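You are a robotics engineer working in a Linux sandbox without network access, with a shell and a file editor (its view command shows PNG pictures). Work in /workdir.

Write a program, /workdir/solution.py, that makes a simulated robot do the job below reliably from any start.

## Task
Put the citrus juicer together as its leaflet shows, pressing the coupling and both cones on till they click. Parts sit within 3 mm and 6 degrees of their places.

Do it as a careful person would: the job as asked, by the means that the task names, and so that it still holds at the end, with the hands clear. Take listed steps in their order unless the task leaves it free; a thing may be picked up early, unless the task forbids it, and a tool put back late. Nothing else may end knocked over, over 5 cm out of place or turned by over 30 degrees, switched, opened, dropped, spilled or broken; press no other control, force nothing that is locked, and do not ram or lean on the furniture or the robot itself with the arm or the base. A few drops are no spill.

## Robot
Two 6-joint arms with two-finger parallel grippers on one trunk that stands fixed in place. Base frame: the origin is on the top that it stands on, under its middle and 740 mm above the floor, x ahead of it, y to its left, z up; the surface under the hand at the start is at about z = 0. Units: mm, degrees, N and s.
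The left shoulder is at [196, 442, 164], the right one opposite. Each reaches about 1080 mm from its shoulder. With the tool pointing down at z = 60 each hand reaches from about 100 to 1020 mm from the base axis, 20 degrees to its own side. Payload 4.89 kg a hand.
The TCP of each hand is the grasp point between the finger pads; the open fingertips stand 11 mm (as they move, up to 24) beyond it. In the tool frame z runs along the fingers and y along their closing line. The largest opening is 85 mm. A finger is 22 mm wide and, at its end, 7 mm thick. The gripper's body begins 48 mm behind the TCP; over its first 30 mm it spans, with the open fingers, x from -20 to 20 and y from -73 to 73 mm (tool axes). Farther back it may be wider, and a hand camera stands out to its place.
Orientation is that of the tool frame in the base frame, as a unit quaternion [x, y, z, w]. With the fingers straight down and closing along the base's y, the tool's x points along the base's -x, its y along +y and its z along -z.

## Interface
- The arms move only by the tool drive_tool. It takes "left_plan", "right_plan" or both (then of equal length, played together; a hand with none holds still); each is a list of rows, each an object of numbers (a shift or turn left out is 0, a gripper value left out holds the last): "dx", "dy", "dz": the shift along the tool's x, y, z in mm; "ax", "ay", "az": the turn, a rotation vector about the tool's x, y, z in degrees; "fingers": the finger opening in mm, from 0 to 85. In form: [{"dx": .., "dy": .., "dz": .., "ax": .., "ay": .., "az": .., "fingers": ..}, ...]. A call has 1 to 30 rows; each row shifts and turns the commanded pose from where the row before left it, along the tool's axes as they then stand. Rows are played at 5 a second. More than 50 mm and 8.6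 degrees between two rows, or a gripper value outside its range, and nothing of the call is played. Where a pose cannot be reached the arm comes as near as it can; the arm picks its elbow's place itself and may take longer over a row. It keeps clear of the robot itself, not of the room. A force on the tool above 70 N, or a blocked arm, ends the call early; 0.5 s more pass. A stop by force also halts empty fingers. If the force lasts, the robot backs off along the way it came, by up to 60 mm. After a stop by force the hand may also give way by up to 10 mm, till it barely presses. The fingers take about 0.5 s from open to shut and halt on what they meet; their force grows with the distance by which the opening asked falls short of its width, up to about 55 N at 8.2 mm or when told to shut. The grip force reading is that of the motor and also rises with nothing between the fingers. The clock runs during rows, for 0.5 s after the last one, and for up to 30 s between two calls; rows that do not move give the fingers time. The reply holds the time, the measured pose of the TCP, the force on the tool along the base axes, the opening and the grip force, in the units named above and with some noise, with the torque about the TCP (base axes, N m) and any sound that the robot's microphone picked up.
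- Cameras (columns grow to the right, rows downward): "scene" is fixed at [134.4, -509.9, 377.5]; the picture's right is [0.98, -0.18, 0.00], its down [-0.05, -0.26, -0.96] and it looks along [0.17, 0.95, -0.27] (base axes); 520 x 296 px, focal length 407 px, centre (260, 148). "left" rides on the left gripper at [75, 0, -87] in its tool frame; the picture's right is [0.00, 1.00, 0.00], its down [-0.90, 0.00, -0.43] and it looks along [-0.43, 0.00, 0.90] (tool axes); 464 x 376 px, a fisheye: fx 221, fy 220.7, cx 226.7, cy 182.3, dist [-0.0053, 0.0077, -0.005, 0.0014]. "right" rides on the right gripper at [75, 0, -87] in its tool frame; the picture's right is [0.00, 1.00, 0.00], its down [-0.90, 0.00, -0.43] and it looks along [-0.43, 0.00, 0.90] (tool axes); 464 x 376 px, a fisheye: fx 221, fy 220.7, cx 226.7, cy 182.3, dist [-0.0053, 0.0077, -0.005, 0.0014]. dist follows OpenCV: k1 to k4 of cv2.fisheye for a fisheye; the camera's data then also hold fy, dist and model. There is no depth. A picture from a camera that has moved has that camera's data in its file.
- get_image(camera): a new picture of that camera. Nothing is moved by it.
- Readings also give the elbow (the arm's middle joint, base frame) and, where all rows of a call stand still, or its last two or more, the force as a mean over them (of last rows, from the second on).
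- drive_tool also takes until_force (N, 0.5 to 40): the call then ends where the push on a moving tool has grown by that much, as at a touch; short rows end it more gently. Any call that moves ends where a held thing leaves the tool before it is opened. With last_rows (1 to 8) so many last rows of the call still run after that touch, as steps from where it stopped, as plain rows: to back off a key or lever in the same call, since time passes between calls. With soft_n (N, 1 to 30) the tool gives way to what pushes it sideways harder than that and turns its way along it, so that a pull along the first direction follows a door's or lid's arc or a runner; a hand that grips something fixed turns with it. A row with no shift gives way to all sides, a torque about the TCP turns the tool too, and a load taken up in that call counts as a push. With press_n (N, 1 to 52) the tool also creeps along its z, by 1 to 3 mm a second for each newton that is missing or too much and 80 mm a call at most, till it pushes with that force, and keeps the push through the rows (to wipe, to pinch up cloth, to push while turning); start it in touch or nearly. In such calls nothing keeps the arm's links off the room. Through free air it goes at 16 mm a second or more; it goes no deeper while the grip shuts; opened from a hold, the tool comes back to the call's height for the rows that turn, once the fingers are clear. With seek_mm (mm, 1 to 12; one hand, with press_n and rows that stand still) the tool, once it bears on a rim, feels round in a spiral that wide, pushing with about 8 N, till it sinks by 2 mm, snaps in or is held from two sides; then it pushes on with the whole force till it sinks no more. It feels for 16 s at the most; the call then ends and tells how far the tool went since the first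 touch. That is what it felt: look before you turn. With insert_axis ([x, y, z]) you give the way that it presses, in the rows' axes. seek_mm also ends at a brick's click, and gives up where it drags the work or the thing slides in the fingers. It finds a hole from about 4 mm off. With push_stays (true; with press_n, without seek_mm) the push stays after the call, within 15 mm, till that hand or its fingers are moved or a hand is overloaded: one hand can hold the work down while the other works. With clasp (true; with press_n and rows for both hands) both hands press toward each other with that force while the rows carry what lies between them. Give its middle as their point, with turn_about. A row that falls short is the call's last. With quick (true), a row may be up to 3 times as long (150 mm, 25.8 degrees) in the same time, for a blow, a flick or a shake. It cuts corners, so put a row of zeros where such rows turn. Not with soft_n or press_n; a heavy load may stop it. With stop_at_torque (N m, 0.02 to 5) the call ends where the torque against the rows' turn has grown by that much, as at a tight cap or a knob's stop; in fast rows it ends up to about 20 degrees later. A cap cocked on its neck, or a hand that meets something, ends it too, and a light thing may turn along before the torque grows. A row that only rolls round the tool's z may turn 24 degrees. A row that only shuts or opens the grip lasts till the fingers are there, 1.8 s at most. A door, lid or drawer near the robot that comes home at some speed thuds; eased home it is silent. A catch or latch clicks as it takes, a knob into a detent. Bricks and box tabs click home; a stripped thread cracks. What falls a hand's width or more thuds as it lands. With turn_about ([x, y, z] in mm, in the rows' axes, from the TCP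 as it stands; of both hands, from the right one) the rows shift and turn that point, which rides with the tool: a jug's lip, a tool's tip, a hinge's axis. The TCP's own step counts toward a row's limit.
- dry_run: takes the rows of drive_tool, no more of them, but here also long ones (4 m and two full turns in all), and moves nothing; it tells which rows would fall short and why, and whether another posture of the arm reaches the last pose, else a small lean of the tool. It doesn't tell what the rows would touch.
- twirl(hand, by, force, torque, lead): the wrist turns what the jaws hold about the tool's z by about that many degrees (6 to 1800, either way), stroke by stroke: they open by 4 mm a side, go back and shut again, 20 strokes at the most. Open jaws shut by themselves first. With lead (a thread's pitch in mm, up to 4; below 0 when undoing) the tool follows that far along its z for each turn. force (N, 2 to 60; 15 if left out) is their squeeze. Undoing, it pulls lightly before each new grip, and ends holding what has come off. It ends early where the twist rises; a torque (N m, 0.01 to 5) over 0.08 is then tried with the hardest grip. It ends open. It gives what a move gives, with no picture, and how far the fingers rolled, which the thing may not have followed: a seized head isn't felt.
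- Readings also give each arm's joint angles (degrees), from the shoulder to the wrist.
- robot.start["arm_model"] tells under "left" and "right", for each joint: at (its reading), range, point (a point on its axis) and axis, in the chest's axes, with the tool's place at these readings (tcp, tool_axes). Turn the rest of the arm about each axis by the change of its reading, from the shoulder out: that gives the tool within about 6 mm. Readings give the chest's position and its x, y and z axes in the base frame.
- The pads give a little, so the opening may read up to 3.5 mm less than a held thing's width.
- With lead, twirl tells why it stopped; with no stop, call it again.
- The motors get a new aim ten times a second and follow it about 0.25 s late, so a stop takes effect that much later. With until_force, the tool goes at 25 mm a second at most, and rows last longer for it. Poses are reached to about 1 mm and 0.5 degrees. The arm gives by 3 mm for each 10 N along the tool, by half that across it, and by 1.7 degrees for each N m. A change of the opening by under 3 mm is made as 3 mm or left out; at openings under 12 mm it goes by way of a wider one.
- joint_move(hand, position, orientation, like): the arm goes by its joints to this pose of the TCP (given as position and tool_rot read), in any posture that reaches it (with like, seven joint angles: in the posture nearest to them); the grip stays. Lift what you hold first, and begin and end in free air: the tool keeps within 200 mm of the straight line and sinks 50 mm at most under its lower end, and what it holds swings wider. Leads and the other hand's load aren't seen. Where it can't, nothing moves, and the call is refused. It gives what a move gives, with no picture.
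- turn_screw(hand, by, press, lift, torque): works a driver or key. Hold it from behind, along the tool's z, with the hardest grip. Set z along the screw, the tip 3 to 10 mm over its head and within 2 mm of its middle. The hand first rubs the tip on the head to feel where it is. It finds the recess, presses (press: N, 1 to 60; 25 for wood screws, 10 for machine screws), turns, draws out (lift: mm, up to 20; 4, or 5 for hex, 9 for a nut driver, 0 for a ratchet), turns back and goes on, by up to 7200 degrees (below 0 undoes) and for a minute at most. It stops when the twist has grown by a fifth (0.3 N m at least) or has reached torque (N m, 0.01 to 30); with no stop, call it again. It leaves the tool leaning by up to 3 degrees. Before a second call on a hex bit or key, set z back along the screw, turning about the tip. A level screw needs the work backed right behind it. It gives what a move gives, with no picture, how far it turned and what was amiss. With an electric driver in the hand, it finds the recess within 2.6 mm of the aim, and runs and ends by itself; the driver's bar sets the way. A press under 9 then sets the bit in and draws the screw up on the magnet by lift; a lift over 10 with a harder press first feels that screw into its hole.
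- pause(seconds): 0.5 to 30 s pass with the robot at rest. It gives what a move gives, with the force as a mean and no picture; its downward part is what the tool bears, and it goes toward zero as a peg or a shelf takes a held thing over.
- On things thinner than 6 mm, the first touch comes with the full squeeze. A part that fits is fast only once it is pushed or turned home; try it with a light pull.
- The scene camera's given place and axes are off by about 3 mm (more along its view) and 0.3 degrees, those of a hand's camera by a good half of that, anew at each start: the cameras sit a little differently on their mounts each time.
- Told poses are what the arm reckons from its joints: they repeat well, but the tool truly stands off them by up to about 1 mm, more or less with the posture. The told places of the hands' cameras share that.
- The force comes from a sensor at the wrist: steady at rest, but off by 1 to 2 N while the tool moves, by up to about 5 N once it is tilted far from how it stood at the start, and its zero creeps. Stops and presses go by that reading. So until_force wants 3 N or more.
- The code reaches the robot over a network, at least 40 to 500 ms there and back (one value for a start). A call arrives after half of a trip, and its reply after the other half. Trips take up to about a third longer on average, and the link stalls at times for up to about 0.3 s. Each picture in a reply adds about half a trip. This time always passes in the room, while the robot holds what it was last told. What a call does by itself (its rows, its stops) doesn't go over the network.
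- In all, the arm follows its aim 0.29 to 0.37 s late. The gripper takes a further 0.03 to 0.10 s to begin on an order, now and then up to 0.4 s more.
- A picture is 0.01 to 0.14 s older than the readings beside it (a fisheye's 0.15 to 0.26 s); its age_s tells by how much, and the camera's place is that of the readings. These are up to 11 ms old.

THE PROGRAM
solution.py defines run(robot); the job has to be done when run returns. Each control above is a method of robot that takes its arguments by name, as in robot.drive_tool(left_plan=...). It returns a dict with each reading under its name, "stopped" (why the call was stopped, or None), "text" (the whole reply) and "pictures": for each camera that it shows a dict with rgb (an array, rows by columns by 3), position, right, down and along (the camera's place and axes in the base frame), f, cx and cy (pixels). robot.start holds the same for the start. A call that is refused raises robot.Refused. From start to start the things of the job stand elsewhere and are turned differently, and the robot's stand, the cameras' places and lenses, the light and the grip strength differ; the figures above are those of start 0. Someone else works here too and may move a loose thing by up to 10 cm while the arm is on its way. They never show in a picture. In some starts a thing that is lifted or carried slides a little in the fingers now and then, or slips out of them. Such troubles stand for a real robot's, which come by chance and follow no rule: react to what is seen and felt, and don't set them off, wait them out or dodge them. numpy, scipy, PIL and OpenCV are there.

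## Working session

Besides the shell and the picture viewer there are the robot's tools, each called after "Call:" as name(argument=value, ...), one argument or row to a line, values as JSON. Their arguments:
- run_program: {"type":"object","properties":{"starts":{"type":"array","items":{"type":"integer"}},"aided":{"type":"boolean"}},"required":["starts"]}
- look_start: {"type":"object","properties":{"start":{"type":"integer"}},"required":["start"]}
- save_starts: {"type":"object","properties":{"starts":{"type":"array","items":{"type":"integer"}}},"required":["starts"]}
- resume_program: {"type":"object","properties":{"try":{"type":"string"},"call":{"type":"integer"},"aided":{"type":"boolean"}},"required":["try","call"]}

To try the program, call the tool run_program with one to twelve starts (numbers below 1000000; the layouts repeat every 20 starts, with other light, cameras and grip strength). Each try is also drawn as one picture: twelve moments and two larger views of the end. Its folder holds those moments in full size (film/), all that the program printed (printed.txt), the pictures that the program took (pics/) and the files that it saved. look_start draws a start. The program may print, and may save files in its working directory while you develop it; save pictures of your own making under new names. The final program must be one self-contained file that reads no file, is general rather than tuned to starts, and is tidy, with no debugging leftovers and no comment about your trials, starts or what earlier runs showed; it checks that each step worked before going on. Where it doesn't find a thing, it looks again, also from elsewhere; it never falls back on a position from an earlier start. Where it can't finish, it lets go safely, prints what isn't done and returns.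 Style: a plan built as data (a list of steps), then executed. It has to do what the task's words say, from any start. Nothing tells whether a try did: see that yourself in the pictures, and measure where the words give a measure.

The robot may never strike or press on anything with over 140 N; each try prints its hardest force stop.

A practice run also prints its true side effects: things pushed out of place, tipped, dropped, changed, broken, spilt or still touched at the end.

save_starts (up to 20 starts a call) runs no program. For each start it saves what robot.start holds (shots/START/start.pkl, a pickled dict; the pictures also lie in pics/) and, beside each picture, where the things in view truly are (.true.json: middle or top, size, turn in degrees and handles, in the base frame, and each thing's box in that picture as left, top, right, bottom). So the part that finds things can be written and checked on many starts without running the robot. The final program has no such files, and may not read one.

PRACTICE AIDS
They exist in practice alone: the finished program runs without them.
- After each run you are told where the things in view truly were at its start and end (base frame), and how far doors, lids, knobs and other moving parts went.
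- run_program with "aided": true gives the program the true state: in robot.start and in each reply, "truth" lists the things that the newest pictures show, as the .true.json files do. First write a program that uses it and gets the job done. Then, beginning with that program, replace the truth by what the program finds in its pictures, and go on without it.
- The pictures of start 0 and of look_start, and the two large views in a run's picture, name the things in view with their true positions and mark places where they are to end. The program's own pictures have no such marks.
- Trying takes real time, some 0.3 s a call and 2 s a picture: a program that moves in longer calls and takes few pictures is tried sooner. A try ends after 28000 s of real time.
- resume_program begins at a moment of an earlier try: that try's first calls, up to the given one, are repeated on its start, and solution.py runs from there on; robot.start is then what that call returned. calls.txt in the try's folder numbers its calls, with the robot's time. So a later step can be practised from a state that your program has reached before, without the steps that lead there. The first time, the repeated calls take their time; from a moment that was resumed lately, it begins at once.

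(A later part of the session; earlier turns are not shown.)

```bash
cd /workdir && cat dev/plan.py dev/see.py
```

```text
APPROACH = ((0, 0), (45, 0), (45, 45), (110, 0))
AMPLE = 15.0
SHOULDER_SWEEP = 220.0


class Carry(NamedTuple):
    hand: str
    grasp: Grasps
    goal: tuple
    to_seat: bool


class Planner(Body):
    def __init__(self, robot):
        super().__init__(robot)
        self.where = {}
        self.fitted = [BASE]
        self.keep_free = []

    def note(self, part, pose):
        self.where[part] = pose
        self.room.posts[part] = posts_of(part, pose)
        for hand, arm in self.arms.items() if part is BASE else ():
            near = min(math.dist(arm.root[:2], post[:2]) - post[2] for post in posts_of(PITCHER, pose)) < SHOULDER_SWEEP
            self.cutoffs[hand] = -arm.side * heading_of(pose[0] - arm.root) - 90 if near else -np.inf

    def ahead(self, part):
        """A planner for the time when it is the part's turn; what has yet to be fitted counts in both its places."""
        later = copy.copy(self)
        later.room, later.where = copy.copy(self.room), dict(self.where)
        later.room.posts, later.fitted = dict(self.room.posts), list(ORDER[:ORDER.index(part)])
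        later.room.berth += 5
        for earlier in later.fitted[len(self.fitted):]:
            later.note(earlier, raised(self.where[BASE], earlier.seat))
            later.room.posts[earlier] += self.room.posts[earlier]
        return later

    def open_to(self, hand, joints, at_juicer=False):
        """Which postures are on this side of a juicer that stands in the shoulder's way, and unlike those that weren't reached."""
        allowed = joints[:, 0] > (self.cutoffs[hand] if at_juicer or COUPLING in self.fitted else -np.inf)
        for dead_end in self.dead_ends[hand]:
            allowed &= np.abs(joints - dead_end).max(axis=1) > 15
        return allowed

    def room_for(self, hand, tools, gap, skip, skew=0.05):
        """The least clearance on the way down to each of the tool poses; the fingers have to close about level."""
        slack = np.where((np.abs(tools[1][:, 2, 1]) < skew) & (tools[1][:, 2, 2] < -0.45), AMPLE, -1.0)
        for rise, back in APPROACH:
            alive = np.flatnonzero(slack >= 0)
            joints = self.arms[hand].joints(*raised(pick_out(tools, alive), rise, back))
            slack[alive] = np.minimum(slack[alive], self.slack(hand, joints, gap, skip=skip, partner=False))
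            slack[alive[~self.open_to(hand, joints, BASE in skip)]] = -1
        return np.where(slack >= 0, slack, -np.inf)

    def detour(self, hand, tools):
        """A small price for turning the wrist far from how it stands."""
        return 1.5 * np.sqrt(np.abs(3 - (tools[1] * self.pose(hand)[1]).sum(axis=(-1, -2))))

    def worth(self, hand, part, pose, grasps):
        """How good each grasp is for taking the part from the pose or for leaving it there."""
        skip = {part, HOLDER} if part is SPINDLE and not is_lying(pose) else {part}
        tools = compose(pose, grasps.tools)
        if is_perched(part, pose):
            room = self.room_for(hand, tools, grasps.opening, {part, *self.fitted}, 0.5)
            return room + 4 * np.minimum(self.from_juicer(tools, grasps.opening), 3) - 20 * np.abs(tools[1][:, 2, 1]) - grasps.prices
        if is_seated(part, pose):
            skip |= set(self.fitted) - {RING}
        return self.room_for(hand, tools, grasps.opening, skip) - grasps.prices

    def from_juicer(self, tools, gap):
        """The hand's clearance from the rims and the hub of the juicer at each of the tool poses."""
        balls = hand_balls(gap)
        x, y, z = np.moveaxis(placed(tools, balls[:, :3]) - self.where[BASE][0], -1, 0)
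        gaps = [from_corner(np.maximum(np.hypot(x, y) - outer, inner - np.hypot(x, y)), z - height)
                for part in self.fitted for inner, outer, height in RELIEF[part]]
        return (np.min(gaps, axis=0) - balls[:, 3]).min(axis=-1)

    def best_tool(self, part, grasps, turns=(0,)):
        """The best hand and tool pose (in the part's frame) to work on a seated part while it makes the turns."""
        position, axes = self.where[part]
        worth = {hand: -grasps.prices - self.detour(hand, compose(self.where[part], grasps.tools))
                 - math.dist(self.pose(hand)[0], position) / 30 for hand in HANDS}
        for hand, angle in itertools.product(HANDS, turns):
            tools = compose((position, axes @ rz(angle)), grasps.tools)
            room = self.room_for(hand, tools, grasps.width, [part, *self.fitted])
            worth[hand] += (room + 4 * np.minimum(self.from_juicer(tools, grasps.width), 3)) / len(turns)
        hand = max(HANDS, key=lambda hand: worth[hand].max())
        if worth[hand].max() < -60:
            raise Trouble(f"no hand reaches the {part.name}")
        return hand, pick_out(grasps.tools, worth[hand].argmax())

    def seats(self, part):
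        """The poses that the part may take in the juicer, those that turn it least first; for a toppled one, those that stand it up."""
        if is_toppled(part, self.where[part]):
            return [tilted(part, *spot, yaw, tilt) for spot in self.spots(part, self.where[part][0])[:90:10]
                    for tilt in part.rights for yaw in range(0, 360, 30)]
        key, period = KEYS.get(part, (part, 15))
        yaws = yaw_of(self.where[key]) + np.arange(0, 360, period)
        yaws = sorted(yaws, key=lambda yaw: abs(wrap(yaw - yaw_of(self.where[part]) - 180 * is_lying(self.where[part]))))
        return [standing(*self.where[BASE][0][:2], yaw, part.seat) for yaw in yaws]

    def spots(self, part, near):
        """Free places on the bench, the roomy and near ones first."""
        spots = box(range(200, 540, 30), range(-330, 900, 30), [10])
        shunned = [*(arm.root for arm in self.arms.values()), *self.keep_free]
        clear = np.minimum.reduce([self.room.from_things(spots[:, None], 0, {part}), self.room.from_fixtures(spots[:, None], 0),
                                   *(np.linalg.norm((spots - place)[:, :2], axis=1) - 170 for place in shunned)])
        clear -= max(part.radius, part.height / 2)
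        order = np.argsort(np.linalg.norm((spots - near)[:, :2], axis=1) - 5 * np.minimum(clear, 60))
        return spots[order[clear[order] > 12], :2]

    def resting_poses(self, part, spot):
        lies = part in (COUPLING, SPINDLE) or is_toppled(part, self.where[part])
        return [lying(part, *spot, yaw) if lies else standing(*spot, yaw) for yaw in range(0, 360, 30)]

    def best_seats(self, hand, part, grasps):
        """For each grasp, the worth of its best seat, and that seat."""
        seats = self.seats(part)
        worth, best = np.full(len(grasps.prices), -np.inf), np.zeros(len(grasps.prices), int)
        for index, seat in enumerate(seats):
            price = 3 * index / len(seats)
            wanting = np.flatnonzero(worth < AMPLE - price)
            value = self.worth(hand, part, seat, grasps.only(wanting)) + grasps.prices[wanting] - price
            better = value > worth[wanting]
            worth[wanting[better]], best[wanting[better]] = value[better], index
        return worth, [seats[index] for index in best]

    def picks(self, part):
        """The hands and grasps that can take the part from where it is, with their worth."""
        pose = self.where[part]
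        picks = [(hand, grasps, self.worth(hand, part, pose, grasps) - self.detour(hand, compose(pose, grasps.tools)))
                 for hand in HANDS for grasps in grasps_of(part, pose)]
        return [(hand, grasps.only(worth > -np.inf), worth[worth > -np.inf]) for hand, grasps, worth in picks if worth.max() > -np.inf]

    def neighbour(self, part):
        """The nearest loose part that could be moved away from this one, if there is any."""
        def distance(other):
            return math.dist(self.where[other][0][:2], self.where[part][0][:2])

        loose = [other for other in BULKY if other not in (*self.fitted, part) and distance(other) < 170]
        return next((other for other in sorted(loose, key=distance) if self.picks(other)), None)

    def choose(self, part):
        """The next carry: to the part's seat, or else to a place from which a hand can take it there."""
        picks, options, toppled = self.picks(part), [], is_toppled(part, self.where[part])
        for hand, grasps, worth in picks:
            if grasps.seats and (toppled or part is ORDER[len(self.fitted)]):
                at_seat, seats = self.best_seats(hand, part, grasps)
                options += [(value, Carry(hand, grasps.only(i), seats[i], not toppled))
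                            for i, value in enumerate(worth + at_seat) if value > -np.inf]
        if picks and not options:
            options = self.ahead(part).stagings(part, picks)
        if not options:
            raise Trouble(f"no hand reaches the {part.name}")
        return max(options, key=lambda option: option[0])[1]

    def stagings(self, part, picks):
        final = grasps_of(part, self.resting_poses(part, (0, 0))[0])[0]
        finals = {hand: final.only(np.isfinite(self.best_seats(hand, part, final)[0])) for hand in HANDS}
        options = []
        for rank, spot in enumerate(self.spots(part, self.where[part][0])[:120:2]):
            for rest in self.resting_poses(part, spot):
                onward = max(self.worth(hand, part, rest, finals[hand]).max(initial=-np.inf) for hand in HANDS)
                for hand, grasps, worth in picks if onward > -np.inf else ():
                    values = worth + self.worth(hand, part, rest, grasps) + onward - rank
                    options += [(value, Carry(hand, grasps.only(i), rest, False)) for i, value in enumerate(values) if value > -np.inf]
            if options and rank >= 3:
                break
        return options


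# Tints: weights of red, green and blue that set a part off from what lies behind it.
LIGHT, DARK = (0.33, 0.33, 0.33), (-0.33, -0.33, -0.33)
ORANGE, BLUE = (0.7, 0.0, -0.7), (-0.7, 0.0, 0.7)
YELLOW, GREEN = (-0.2, 0.8, -0.6), (-0.5, 0.8, -0.3)


class Look(NamedTuple):
    spot: tuple             # colour, radius and height by which the part is spotted from above
    outlines: list          # convex bodies, each with its tint (None where either side may be the lighter one)
    enough: float           # the match of the outlines from which on the part counts as seen
    marks: list = ()        # outlines that tell how it is turned
    facing: tuple = ()      # the side from which the marks show best


# Colours: ranges of hue, saturation and brightness, in shares of the bench's colour.
ANY = (-999, 999)
GREENISH = (75, 135), (0.3, 9), ANY
GLINTING = "bare metal, which has no colour of its own but strong contrasts"
LOOKS = {
    BASKET: Look((None, 60.5, 25.5), [(lathe((62.6, 25.7)), LIGHT), (lathe((59.5, 25.5)), DARK), (lathe((6.8, 7.4)), DARK)], 0.17),
    BASE: Look((None, 52, 67.5), [(lathe((58, 5), (57.2, 54), (54.2, 67.5)), LIGHT), (lathe((54.2, 67.5)), LIGHT),
                                  (lathe((50.1, 67)), DARK)], 0.21, [(box((-28, 28), (-58,), (24, 38)), DARK)], (0, -1, 0.8)),
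    RING: Look((((5, 33), (0.2, 9), ANY), 44, 2), [(lathe((44.7, 0), (44.7, 3)), ORANGE), (lathe((11.2, 1.5)), BLUE)], 0.5,
               [(box((35.5, 41), (-8, 8), (2, 22)), None), (box((36, 41), (-8, 8), (21,)), LIGHT)], (-0.3, 0, 1)),
    LEMON: Look((((38, 64), (0.5, 9), ANY), 27, 14), [(lathe((28, 0), (27.3, 13), (22, 26), (13.6, 38), (2, 46)), YELLOW)], 0.55),
    LIME: Look((GREENISH, 20, 10), [(lathe((21.5, 0), (21.8, 2), (16.2, 18), (10.8, 27), (1.8, 34)), YELLOW)], 0.55),
    COVER: Look((GREENISH, 11, 58), [(lathe((10.5, 49), (10.2, 63.5)), GREEN)], 0.5),
    HOLDER: Look((((22, 58), (0.14, 0.5), (0.5, 9)), 25, 16),
                 [(box((-28, 28), (-22, 22), (0, 18)), ORANGE), (box((-28, 28), (-22, 22), (18,)), None)], 0.4),
    COUPLING: Look(((ANY, (-9, 0.45), (-9, 0.65)), 13, 13), [(lathe((10.6, 0), (10.6, 30)), DARK)], 0.55),
    PITCHER: Look((None, 56.5, 59.5), [(lathe((58.3, 59.5)), LIGHT), (lathe((54.8, 59.5)), DARK), (lathe((48.3, 2.5)), LIGHT),
                                       (lathe((15.2, 39.3)), LIGHT), (lathe((11.7, 39.3)), DARK)], 0.14,
                  [(box((55, 82), (-3.5, 3.5), (13, 19.5)), LIGHT), (box((55, 91), (-2.5, 2.5), (12, 56)), LIGHT)], (0.3, 0.3, 1)),
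    SPINDLE: Look((GLINTING, 20, 7), [(lathe((5, 0), (5.4, 18), (5.4, 40)), LIGHT), (lathe((2.8, 18), (2.8, 54)), LIGHT)], 0.2)}
SOCKET, BORE = [(lathe((5.4, 30)), DARK)], [(lathe((3.7, 30)), DARK)]
PADS = [*((box((-9.6, 10.7), (side * 42.2, side * 44.4), (-27.2, 7.7)), DARK) for side in (-1, 1)),
        *((box((10.7,), (side * 44.4, side * 49.6), (-27.2, 7.7)), None) for side in (-1, 1))]


def outline(eye, points, spacing=2.5):
    """Evenly spaced points along the edge of a convex body as it is seen from the eye."""
    ahead = unit(points.mean(axis=0) - eye)
    rays = points - eye
    flat = rays @ np.linalg.svd([ahead])[2][1:].T / np.maximum(rays @ ahead, 1)[:, None]
    hull = cv2.convexHull((flat * 1000).astype(np.float32), returnPoints=False)[:, 0]
    hull = np.append(hull, hull[0])
    length = np.append(0, np.cumsum(np.linalg.norm(np.diff(flat[hull], axis=0), axis=1))) * np.linalg.norm(points.mean(axis=0) - eye)
    at = np.linspace(0, length[-1], int(np.clip(length[-1] / spacing, 16, 90)), endpoint=False)
    return np.stack([np.interp(at, length, points[hull, axis]) for axis in range(3)], axis=-1)


def finger_bodies(gap):
    tip, half = tip_reach(gap), gap / 2
    sizes = ((12, half - 0.5, half + 8, tip - 40, tip + 1), (14, half + 5, half + 15, tip - 50, tip - 14),
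             (19, half, half + 32, tip - 70, tip - 41), (22, 0, 78, -82, -48))
    return [box((-wide, wide), side * np.linspace(inner, outer, 4), (back, front))
            for side in (-1, 1) for wide, inner, outer, back, front in sizes]


class View:
    """A hand camera's picture, the pose that it was taken from, and where in it nothing is in the way."""

    def __init__(self, picture, tool, mount):
        self.rgb = cv2.GaussianBlur(picture["rgb"].astype(np.float32), (0, 0), 0.9)
        self.tool = tool
        self.camera = tool[0] + tool[1] @ mount, np.array([picture[key] for key in ("right", "down", "along")]).T
        self.focal, self.centre = np.array([picture["f"], picture["fy"]]), np.array([picture["cx"], picture["cy"]])
        self.bend = [*picture["dist"][::-1], 1.0]
        rows, columns = np.indices(self.rgb.shape[:2])
        self.shown = (np.hypot(columns - self.centre[0], rows - self.centre[1]) < 1.04 * self.focal[0]).astype(np.uint8)
        self.shown[[0, 1, -2, -1]] = self.shown[:, [0, 1, -2, -1]] = 0
        self.fields = {}

    def project(self, points):
        local = (points - self.camera[0]) @ self.camera[1]
        off = np.maximum(np.hypot(local[..., 0], local[..., 1]), 1e-9)
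        angle = np.arctan2(off, local[..., 2])
        bent = angle * np.polyval(self.bend, np.minimum(angle, 1.3) ** 2)
        return local[..., :2] * (bent / off)[..., None] * self.focal + self.centre

    def sample(self, image, pixels):
        flat = np.asarray(pixels, np.float32).reshape(-1, pixels.shape[-2], 2)
        return cv2.remap(image, flat, None, cv2.INTER_LINEAR).reshape(pixels.shape[:-1] + image.shape[2:])

    def sees(self, points):
        return self.sample(self.shown, self.project(points)) > 0

    def hide(self, points):
        cv2.fillPoly(self.shown, [self.project(outline(self.camera[0], points)).round().astype(np.int32)], 0)

    def hide_balls(self, centres, radii):
        for centre, radius in zip(centres, radii):
            ray = centre - self.camera[0]
            if np.linalg.norm(ray) > radius + 20 and unit(ray) @ self.camera[1][:, 2] > 0:
                self.hide(centre + circle(1.1 * radius, 0, 12)[:, :2] @ np.linalg.svd([ray])[2][1:])

    def blurred(self):
        view = copy.copy(self)
        view.rgb, view.fields = cv2.GaussianBlur(self.rgb, (0, 0), 2), {}
        return view

    def slopes(self, tint):
        """The picture's gradient toward a tint, scaled so that all clear edges are about equally strong."""
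        if tint not in self.fields:
            level = np.sqrt(self.rgb + 4) @ np.float32(tint)
            field = np.dstack([cv2.Scharr(level, -1, 1, 0), cv2.Scharr(level, -1, 0, 1)])
            size = np.linalg.norm(field, axis=-1)
            grain = np.percentile(size[self.shown > 0], 35)
            self.fields[tint] = field / (cv2.dilate(size, np.ones((5, 5))) + 3 * grain)[..., None]
        return self.fields[tint]

    def from_above(self, image, xs, ys, height=0.0):
        """The image as it would lie on a level plane, and how much each cell of that plane counts."""
        points = box(xs, ys, [height]).reshape(len(xs), len(ys), 3)
        pixels = self.project(points)
        steep = (self.camera[0][2] - height) / np.linalg.norm(points - self.camera[0], axis=-1)
        return self.sample(image, pixels), np.float32(self.sample(self.shown, pixels) * np.maximum(steep - 0.45, 0))

    def tones(self):
        """The picture in shares of the bench's own colour, which takes the light and the camera's cast out of it."""
        if "tones" not in self.fields:
            colours, weights = self.from_above(self.rgb, np.arange(120, 500, 10), self.camera[0][1] + np.arange(-400, 400, 10))
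            self.fields["tones"] = self.rgb / np.median(colours[weights >= 0.5 * weights.max()] + 1, axis=0)
        return self.fields["tones"]

    def likeness(self, colour):
        """How much each pixel is of a colour (ranges of hue, saturation and brightness), or else of a light line."""
        if colour is GLINTING:
            level = np.log(self.rgb.mean(axis=-1) + 5)
            return 1.7 * np.tanh(10 * np.abs(cv2.GaussianBlur(level, (0, 0), 0.7) - cv2.GaussianBlur(level, (0, 0), 4)))
        if colour is None:
            level = np.sqrt(self.rgb.mean(axis=-1))
            ridge = level - cv2.GaussianBlur(level, (0, 0), 1.5)
            return np.tanh(ridge / (3 * np.median(np.abs(ridge[self.shown > 0]))))
        values = cv2.cvtColor(self.tones(), cv2.COLOR_RGB2HSV)
        low, high = np.float32(colour).T
        return np.clip(0.5 + np.minimum(values - low, high - values) / np.float32([10, 0.08, 0.2]), 0, 1).min(axis=-1)

    def matches(self, looks, pose, moves):
        """How well the outlines lie on edges of the picture after each small move, and how many of their points show."""
        total, count = np.zeros(len(moves[0])), 0
        for body, tint in looks:
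            points = outline((self.camera[0] - pose[0]) @ pose[1], body)
            pixels = self.project(placed(pose, points))
            normals = unit(np.roll(pixels, -1, axis=0) - np.roll(pixels, 1, axis=0))[:, ::-1] * [1, -1]
            normals *= -np.sign(((pixels - pixels.mean(axis=0)) * normals).sum())
            seen = self.sample(self.shown, pixels) > 0
            if seen.any():
                moved = self.project(placed(compose(pose, moves), points[seen]))
                along = (self.sample(self.slopes(tint or LIGHT), moved) * normals[seen]).sum(axis=-1)
                total += (along if tint else 1.3 * np.abs(along) - 0.3).sum(axis=-1)
                count += seen.sum()
        return total, count


STILL = np.zeros((1, 3)), np.eye(3)[None]


def match(views, looks, pose, moves=STILL):
    totals, counts = zip(*(view.matches(looks, pose, moves) for view in views))
    return sum(totals) / (sum(counts) + 5)


def best_step(views, looks, pose, steps, pivot):
    """The pose after the step (a shift and a turn about the pivot, in its own axes) that matches best, and its match."""
    turns = turn(steps[:, 3:])
    moves = steps[:, :3] + pivot - turns @ pivot, turns
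    scores = match(views, looks, pose, moves)
    return compose(pose, pick_out(moves, scores.argmax())), scores.max()


def fit(views, looks, pose, spans, pivot=np.zeros(3)):
    """Shifts and turns a pose within the spans (the longest step of each kind) till its outlines match."""
    spans = np.array(spans, float)
    nearest = min(np.linalg.norm(view.camera[0] - pose[0]) / view.focal[0] for view in views)
    size = max(np.linalg.norm(body - pivot, axis=1).max() for body, _ in looks)
    reach = np.linalg.norm(spans[:, :3], axis=1) + size * np.radians(np.linalg.norm(spans[:, 3:], axis=1))
    counts = np.ceil(reach / (1.5 * nearest)).astype(int)
    for _ in range(4):
        pose, score = best_step(views, looks, pose, box(*(np.linspace(-1, 1, 2 * count + 1) for count in counts)) @ spans, pivot)
        spans, counts = 1.1 * spans / counts[:, None], np.full(len(spans), 2)
    return pose, score


CELL = 3.0


def mosaic(views, image_of, xs, ys, height=0.0):
    flat = [view.from_above(image_of(view), xs, ys, height) for view in views]
    return sum(cue * weight for cue, weight in flat) / (sum(weight for _, weight in flat) + 0.02)


def sightings(views, spot, xs, ys, level):
    """The likely places of a spot (colour, radius, height) above a level: a disc of the colour, or a ring of edges."""
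    colour, radius, height = spot
    offsets = CELL * np.arange(-int(radius / CELL) - 6, int(radius / CELL) + 7)
    distance = np.hypot(offsets, offsets[:, None])
    inside = np.abs(distance - radius) < 2 if colour is None else distance < radius
    around = np.abs(distance - radius - (7 if colour is None else 11)) < 4
    cue = mosaic(views, lambda view: view.likeness(colour), xs, ys, level + height)
    score = cv2.filter2D(cue, -1, inside / inside.sum() - around / around.sum())
    peaks = np.argwhere(score >= np.maximum(cv2.dilate(score, np.ones((15, 15))), 0.35))
    return sorted(((score[i, j], np.array([xs[i], ys[j], level + 1])) for i, j in peaks), key=lambda entry: -entry[0])


def bench_edge(views):
    """Where the dark joint between the bench and the wall on the left runs, if it shows."""
    xs, ys = np.arange(130, 560, CELL), np.arange(400, 1300, CELL)
    total, count = np.zeros((2, len(ys)))
    for view in views:
        light, weight = view.from_above(view.tones().mean(axis=-1), xs, ys)
        weight = cv2.erode(weight, np.ones((1, 11)))
        dip = np.minimum(np.roll(light, 4, axis=1), np.roll(light, -4, axis=1)) - light
        total += (weight * np.clip(dip / 0.06, -1, 1)).sum(axis=0)
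        count += weight.sum(axis=0)
    score = total / (count + 3)
    return ys[score.argmax()], score.max()


def leaflet_place(views, edge):
    """The front edge and the middle of the white leaflet that stands behind the parts."""
    xs, ys = np.arange(420, 640, CELL), np.arange(edge - 800, edge, CELL)
    light = mosaic(views, lambda view: view.tones().min(axis=-1), xs, ys)
    step = np.clip(np.roll(light, -2, axis=0) - np.roll(light, 2, axis=0), 0, 0.3) / 0.3
    step = cv2.dilate(step, np.ones((3, 1)))[3:-3]
    along = np.abs(CELL * np.arange(-85, 86))
    score = ndimage.correlate1d(step, np.where(along < 210, 1.0, -1.0) / (420 / CELL), axis=1, mode="constant")
    i, j = np.unravel_index(score.argmax(), score.shape)
    return xs[i + 3], ys[j], score[i, j]


YAWS = np.arange(0, 360, 2.0)


def bearings(view, marks, position, slant):
    """For each yaw, how well the marks of a part with that slant match, and how many of their points show."""
    moves = np.zeros((5, 3)), turn(YAWS[:5, None] * UP) @ rz(-YAWS[2])
    result = np.zeros((2, len(YAWS)))
    for first in range(0, len(YAWS), 5):
        result[0, first:first + 5], result[1, first:first + 5] = view.matches(marks, (position, slant @ rz(YAWS[first + 2])), moves)
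    return result


def lettering(view, position):
    """The same for the dark brand name on the band round the motor base."""
    band = np.stack([circle(57.8, height, len(YAWS)) for height in range(16, 47)]) @ rz(90)
    rays = view.camera[0] - position - band[15]
    sharpness = (unit(rays) * unit(band[15] * [1, 1, 0])).sum(axis=-1) * view.focal[0] / np.linalg.norm(rays, axis=-1)
    weight = view.sees(position + band[6:-6]).all(axis=0) * np.clip(4 * sharpness - 1, 0, 1)
    light = view.sample(view.rgb, view.project(position + band)).mean(axis=-1) + 1
    dark = np.clip((1 - light / ndimage.grey_closing(light, (11, 1)))[11:20].max(axis=0) / 0.13, 0, 1)
    return 55 * ndimage.uniform_filter1d([weight * (2 * dark - 1), weight], 29, mode="wrap")


def socket_turn(view, pose):
    """By how much the coupling's hexagon socket is turned against the pose."""
    light = view.sample(view.rgb, view.project(placed(pose, circle(5.2, 30, 60)))).mean(axis=-1)
    return -np.angle(np.fft.rfft(light)[6], deg=True) / 6
```

```bash
cd /workdir && cat dev/eyes.py
```

```text
STATIONS = (("right", -280), ("right", -100), *(("left", y) for y in (80, 250, 420, 590, 760, 880)))


def body_of(part, pose):
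    return placed(pose, np.vstack([body for body, _ in LOOKS[part].outlines]))


def refine(part, views, pose, shift, swing):
    """The part's pose on its level that fits the views best, and its match."""
    spans = np.column_stack([shift * pose[1][:2], np.zeros((2, 3))])
    if part is HOLDER or is_lying(pose):
        spans = np.vstack([spans, [0, 0, 0, *(swing * pose[1][2])]])
    return fit(views, LOOKS[part].outlines, pose, spans, part.height / 2 * UP)


def refine_freely(part, views, pose, random):
    """The same at any height and slant, found in ever smaller random steps and at first on blurred views."""
    swing = 57 / max(part.radius, part.height / 2)
    for size in np.geomspace(10, 0.4, 14):
        steps = random.normal(0, size, (500, 6)) * [1, 1, 1, swing, swing, 0]
        steps[0] = 0
        shown = [view.blurred if size > 2.5 else view for view in views]
        pose, score = best_step(shown, LOOKS[part].outlines, pose, steps, LOOKS[part].spot[2] * UP)
    axis = pose[1][:, 2]
    return (pose[0], rz(heading_of(axis)) @ ry(math.degrees(math.acos(np.clip(axis[2], -1, 1)))) @ rz(180)), score


def guesses(part, x, y, level, may_lie):
    upright = {HOLDER: (0, 60, 120), SPINDLE: ()}.get(part, (0,))
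    fallen = range(0, 180 if part is COUPLING else 360, 60) if may_lie and not level else ()
    return [*(standing(x, y, yaw, level) for yaw in upright), *(lying(part, x, y, yaw) for yaw in fallen)]


class Eyes(Planner):
    def __init__(self, robot):
        super().__init__(robot)
        self.held = None
        self.latest, self.mounts = {}, {}
        self.clues, self.ruled_out = {}, {}
        self.oriented = set()
        self.may_lie = {COUPLING, SPINDLE}

    def calibrate(self, hand, picture, tool):
        """Finds where the camera truly sits on the gripper from how the open fingers show in its picture."""
        told = (picture["position"] - tool[0]) @ tool[1]
        pads, score = fit([View(picture, tool, told)], PADS, tool, np.eye(3, 6) * 7)
        self.mounts[hand] = told - (score > 0.45) * (pads[0] - tool[0]) @ tool[1]

    def viewfinder(self, hand):
        """The hand's latest view, less what its fingers and its load hide."""
        view = View(*self.latest[hand], self.mounts[hand])
        for body in finger_bodies(self.gap(hand)):
            view.hide(placed(view.tool, body))
        if self.held and self.held.hand == hand and self.held.part is not PITCHER:
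            pose = compose(view.tool, inverse(self.held.grasp.tools))
            view.hide(1.06 * (body_of(self.held.part, pose) - pose[0]) + pose[0])
        return view

    def look(self, hand):
        self.settle(hand)
        self.latest[hand] = self.listen(self.robot.get_image(camera=hand))["pictures"][hand], self.pose(hand)
        if hand not in self.mounts:
            self.calibrate(hand, *self.latest[hand])
        view = self.viewfinder(hand)
        centres, radii = joined([*self.shape(hand)[:5], *self.shape(self.other(hand)), (MAST[None, :, :3], MAST[:, 3])])
        view.hide_balls(centres[0], radii)
        return view

    def vantages(self, hand, points, toward, distances, axes, count=3000):
        """Tool poses from which the hand's camera sees the points from about that side, each with a price."""
        middle, ways = points.mean(axis=0), unit(toward + self.random.normal(0, 0.3, (count, 3)))
        distance = self.random.uniform(*distances, count)
        if axes is None:
            spin, lean = self.random.uniform((0, -45), (360, 45), (count, 2)).T
            axes = turn(spin[:, None] * UP) @ turn(lean[:, None] * [0, 1, 0]) @ DOWN
        axes = np.broadcast_to(axes, (count, 3, 3))
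        tools = middle + distance[:, None] * ways - axes @ self.mounts[hand], axes
        view = self.viewfinder(hand)
        in_view = placed(view.tool, (points[::len(points) // 24 + 1] - tools[0][:, None]) @ axes)
        aside = np.linalg.norm(view.project(in_view.mean(axis=1)) - view.centre, axis=-1)
        shown = view.sees(in_view).mean(axis=-1)
        joints = self.arms[hand].joints(*tools)
        prices = (30 * (1 - shown) + aside / 60 + distance / 25 + np.degrees(np.arccos(np.minimum(ways @ toward, 1))) / 4
                  + np.abs(joints - self.joints(hand)) @ [1, 1, 1, 0.5, 0.5, 0.3] / 50)
        fair = np.flatnonzero((shown > 0.6) & np.isfinite(prices) & self.open_to(hand, joints))
        sightlines = middle + np.linspace(25, 150, 12)[:, None] * ways[fair, None]
        clear, height = self.margins(hand, joints[fair], self.gap(hand), self.loads[hand], partner=False)
        open_view = self.room.from_things(sightlines, 0, self.room.things_at(middle)) > 0
        fair = fair[(clear > 8) & (height > HEADROOM - 20) & open_view]
        return [(prices[i], hand, pick_out(tools, i)) for i in fair]

    def inspect(self, points, toward, distances, hands=HANDS, axes=None):
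        """A view of the points from about that side, or None where no hand gets there."""
        options = [option for hand in hands if hand in self.mounts for option in self.vantages(hand, points, unit(toward), distances, axes)]
        for _, hand, tool in sorted(options, key=lambda option: option[0])[:4]:
            if self.travel(hand, tool):
                return self.look(hand)
        return None

    def survey(self):
        """Looks along the bench for the wall, the leaflet and the parts."""
        for hand in HANDS:
            self.line(hand, (np.maximum(self.pose(hand)[0], [-np.inf, -np.inf, 340]), DOWN), fingers=85)
        self.room.wall = max(self.room.wall, self.pose("left")[0][1] + 130)
        views = []
        for hand, y in STATIONS:
            station = np.array([370.0, y, 330]), ry(12) @ DOWN
            if self.slack(hand, self.arms[hand].joints(*station), 85, partner=False)[0] >= 0 and self.travel(hand, station):
                views.append(self.look(hand))
                edge, score = bench_edge(views)
                self.room.wall = edge + 10 if score > 0.3 else max(self.room.wall, y + 330)
        front, middle, score = leaflet_place(views, self.room.wall - 10)
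        if score < 0.5:
            raise Trouble("the leaflet isn't to be seen")
        self.room.leaflet, self.room.right_end = (front, middle), self.room.wall - 960
        for part in [part for part in LOOKS if part is not SPINDLE and not self.find(part, views)]:
            self.search(part, np.array([350, middle, 0]))

    def take_note(self, part, pose):
        """Notes a measured pose; what stands in or on the part goes with it."""
        if part in self.fitted and part in self.where and np.linalg.norm(pose[0] - self.where[part][0]) > 6:
            for other in self.fitted:
                if other is not part:
                    self.note(other, (np.append(pose[0][:2], other.seat), self.where[other][1]))
                self.forget_turn(other)
        self.note(part, pose)
        if part is HOLDER:
            self.note(SPINDLE, raised(pose, HOLDER_FLOOR))

    def forget_turn(self, part):
        self.oriented.discard(part)
        self.clues.pop(part, None)
        self.ruled_out.pop(part, None)

    def track(self, part, view):
        """Measures the part near its noted place; tells whether it is there."""
        shown = self.stand_in(part)
        pose, score = refine(shown, [view], self.where[shown], 8, 12)
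        if score > LOOKS[shown].enough:
            if shown in self.fitted and view.sees(body_of(shown, pose)).mean() < 0.5:
                pose = self.where[shown]
            if unit(view.camera[0] - raised(pose, shown.height)[0])[2] > 0.6:
                self.take_note(shown, pose)
            if shown is not part:
                view.hide(body_of(shown, pose))
            self.weigh(part, [view], np.append(pose[0][:2], self.where[part][0][2]))
        return score > LOOKS[shown].enough

    def witnesses(self, part, place, views):
        """The nearest views that would show the part at the place, if it could be there at all."""
        others = self.fitted if part in self.fitted else (part, SPINDLE)
        margin, steep = (6, 0.7) if part is SPINDLE else (-4, 0)

        def shows(view):
            sightline = np.vstack([place, np.linspace(place + LOOKS[part].spot[2] * UP, view.camera[0], 40)])[None]
            return (view.sees(place[None])[0] and unit(view.camera[0] - place)[2] > steep
                    and min(self.room.from_things(sightline, margin, others), self.room.from_fixtures(sightline, margin)) > 0)

        if any(math.dist(foot[:2], place[:2]) < 110 for foot in (UP, *(arm.root for arm in self.arms.values()))):
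            return []
        return sorted(filter(shows, views), key=lambda view: math.dist(view.camera[0], place))[:3]

    def find(self, part, views):
        """Seeks the part all over the views; tells whether it was found."""
        level = part.seat if part in self.fitted else 0.0
        xs, ys = np.arange(40, 625, CELL), np.arange(self.room.wall - 945, self.room.wall - 20, CELL)
        leads = [(strength, place, near) for strength, place in sightings(views, LOOKS[part].spot, xs, ys, level)
                 if (near := self.witnesses(part, place, views))]
        found = []
        for strength, place, near in leads[:5]:
            fits = [refine(part, near, guess, 8, 35) for guess in guesses(part, *place[:2], level, part in self.may_lie)]
            found += [(score + 0.2 * strength, pose, near) for pose, score in fits if score > LOOKS[part].enough]
        if found:
            _, pose, near = max(found, key=lambda entry: entry[0])
            self.forget_turn(part)
            self.take_note(part, pose)
            self.weigh(part, near, pose[0])
        return bool(found)

    def search(self, part, near):
        """Looks for a part that has gone astray, from near where it was lost outward."""
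        places = box((230, 430), np.arange(self.room.wall - 150, self.room.right_end + 50, -170), [0])
        may_perch = near[2] > 50 and part not in (*self.fitted, SPINDLE) and math.dist(near[:2], self.where[BASE][0][:2]) < 130
        if may_perch and self.find_perched(part):
            return
        for place in [near * [1, 1, 0], *sorted(places, key=lambda place: np.linalg.norm(place - near))]:
            view = self.inspect(place + circle(80, 0), UP, (250, 340))
            if view and self.find(part, [view]) and (not self.needs_examining(part) or self.examine(part)):
                return
        raise Trouble(f"the {part.name} isn't to be seen")

    def look_round(self, points, distances):
        return [view for side in (0, 120, 240) if (view := self.inspect(points, UP + 0.45 * rz(side)[:, 0], distances))]

    def find_perched(self, part):
        """Seeks the part in and on the juicer; tells whether it was found."""
        x, y, _ = self.where[BASE][0]
        seat, span = standing(x, y, 0, part.seat), np.arange(-120, 120, CELL)
        self.room.posts[part] = [(x, y, BASE.radius + part.radius, part.entry + part.height + 25)]
        views = self.look_round(seat[0] + circle(65, 15), (170, 240))
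        if len(views) < 2:
            return False
        leads = [lead for rise in (0, 15, 30) for lead in sightings(views, LOOKS[part].spot, x + span, y + span, part.seat + rise)]
        poses = [standing(*place[:2], 0, place[2]) for place in seat[0] + circle(22, 20, 8)]
        for _, place in sorted(leads, key=lambda lead: -lead[0])[:2]:
            poses += [raised(guess, place[2]) for guess in guesses(part, *place[:2], 0, part in (COUPLING, LIME, LEMON))]
        fits = [refine_freely(part, views, pose, self.random) for pose in poses]
        fits = [(pose, score - 0.1) for pose, score in fits if is_perched(part, pose)]
        pose, score = max([refine(part, views, seat, 3, 0), *fits], key=lambda entry: entry[1])
        if score > LOOKS[part].enough:
            self.forget_turn(part)
            self.note(part, pose)
            self.weigh(part, views, pose[0])
        return score > LOOKS[part].enough

    def needs_examining(self, part):
        return part in self.may_lie - {COUPLING} and self.stand_in(part) is part and self.where[part][0][2] < 50

    def examine(self, part):
        """Looks at a fallen part from three sides to see how it has come to rest; tells whether it is there."""
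        views = self.look_round(middle_of(part, self.where[part]) + circle(30, 0), (140, 200))
        found = len(views) > 1 and self.find(part, views)
        if found and (is_lying(self.where[part]) or not LOOKS[part].marks):
            self.oriented.add(part)
        return found

    def stand_in(self, part):
        """What the part is measured by: the bright spindle hardly shows when it stands, and the basket hides what is below."""
        if part is SPINDLE and not is_lying(self.where[part]):
            return HOLDER if self.where[part][0][2] < HOLDER.height else BASE
        return BASKET if part in (BASE, PITCHER) and BASKET in self.fitted else part

    def sight(self, part, hands=HANDS, axes=None):
        """Measures the part from above its noted place; returns the view that showed it."""
        part = self.stand_in(part)
        for _ in range(3):
            view = self.inspect(body_of(part, self.where[part]), UP, (170, 290), hands, axes)
            if view and (self.track(part, view) or self.find(part, [view])):
                return view
        return None

    def locate(self, hand, part):
        """Measures the part from where the hand stands; where it isn't to be seen, it is sought."""
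        part = self.stand_in(part)
        view = self.look(hand)
        if not self.track(part, view) and not self.find(part, [view]):
            self.search(part, self.where[part][0])

    def weigh(self, part, views, position):
        """Adds what the views show of the part's turn to the earlier clues."""
        if not LOOKS[part].marks or is_lying(self.where[part]) or part is BASE and part in self.oriented:
            return
        slant = self.where[part][1] @ rz(-yaw_of(self.where[part]))
        news = sum(lettering(view, position) if part is BASE else bearings(view, LOOKS[part].marks, position, slant) for view in views)
        total, count = self.clues[part] = news + 0.7 * self.clues.get(part, 0)
        score = total / (count + 20) - self.ruled_out.get(part, 0)
        best = score.argmax()
        rivals = score[np.abs(wrap(YAWS - YAWS[best])) > (70 if part is BASE else 14)]
        sure = score[best] - rivals.max(initial=0) > 0.08 and count[best] > 30
        if sure or part not in self.oriented:
            before, at, after = score[[best - 1, best, (best + 1) % len(YAWS)]]
            self.note(part, (self.where[part][0], slant @ rz(YAWS[best] + (after - before) / (2 * at - before - after + 1e-6))))
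        if sure:
            self.oriented.add(part)

    def orient(self, part):
        """Looks at the part from more sides to see how it is turned."""
        if part not in self.oriented and self.needs_examining(part) and not self.examine(part):
            self.search(part, self.where[part][0])
        doubt = -0.02 * np.cos(np.radians(YAWS - yaw_of(self.where[part])))
        for attempt in range(7):
            if part in self.oriented:
                break
            if part is COUPLING:
                self.read_coupling(attempt)
            elif LOOKS[part].marks:
                total, count = self.clues.get(part, np.zeros((2, len(YAWS))))
                hope = (total - 0.15 * count) / (count + 20) - doubt
                yaw = YAWS[(hope + ndimage.uniform_filter1d(hope, 45, mode="wrap") / 10).argmax()]
                doubt += 0.1 * (np.abs(wrap(YAWS - yaw)) < 30)
                self.read_marks(part, yaw, 0)
        self.oriented.add(part)

    def read_marks(self, part, yaw, aside):
        """Looks at where the part's marks are if it is turned by yaw."""
        pose = self.where[part][0], rz(yaw)
        view = self.inspect(placed(pose, LOOKS[part].marks[0][0]), rz(yaw + aside) @ LOOKS[part].facing, (170, 280))
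        if view and not self.track(part, view) and not self.sight(part):
            self.search(self.stand_in(part), pose[0])

    def orient_anew(self, part):
        """Measures again how a seated part is turned, knowing that it can't have turned far."""
        self.orient(part)
        known = self.where[part]
        self.forget_turn(part)
        self.ruled_out[part] = np.abs(wrap(YAWS - yaw_of(known))) > 45
        for aside in (0, 45, -80, 20, -110):
            self.read_marks(part, yaw_of(known), aside)
            if part in self.oriented or part not in self.ruled_out:
                return self.orient(part)
        self.note(part, (self.where[part][0], known[1]))
        self.oriented.add(part)

    def read_coupling(self, attempt):
        """Looks into an end of the coupling to tell the hexagon socket from the round bore."""
        pose = self.where[COUPLING]
        if pose[1][2, 2] < -0.5 or is_lying(pose) and attempt % 2:
            pose = compose(pose, end_for_end(COUPLING))
        view = self.inspect(placed(pose, circle(12, 30)), pose[1][:, 2] + 0.6 * UP, (135, 210))
        if view is None:
            return
        seen, score = fit([view], LOOKS[COUPLING].outlines, pose, np.eye(2, 6) * 5)
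        (socket, wide), (_, narrow) = (fit([view], hole, seen, np.eye(2, 6) * 1.5) for hole in (SOCKET, BORE))
        if score < 0.4:
            if not self.sight(COUPLING):
                self.search(COUPLING, pose[0])
        elif abs(wide - narrow) > 0.08:
            pose = pose if is_lying(pose) else (pose[0], pose[1] @ rz(socket_turn(view, socket)))
            self.note(COUPLING, pose if wide > narrow or COUPLING in self.fitted else compose(pose, end_for_end(COUPLING)))
            self.oriented.add(COUPLING)
```

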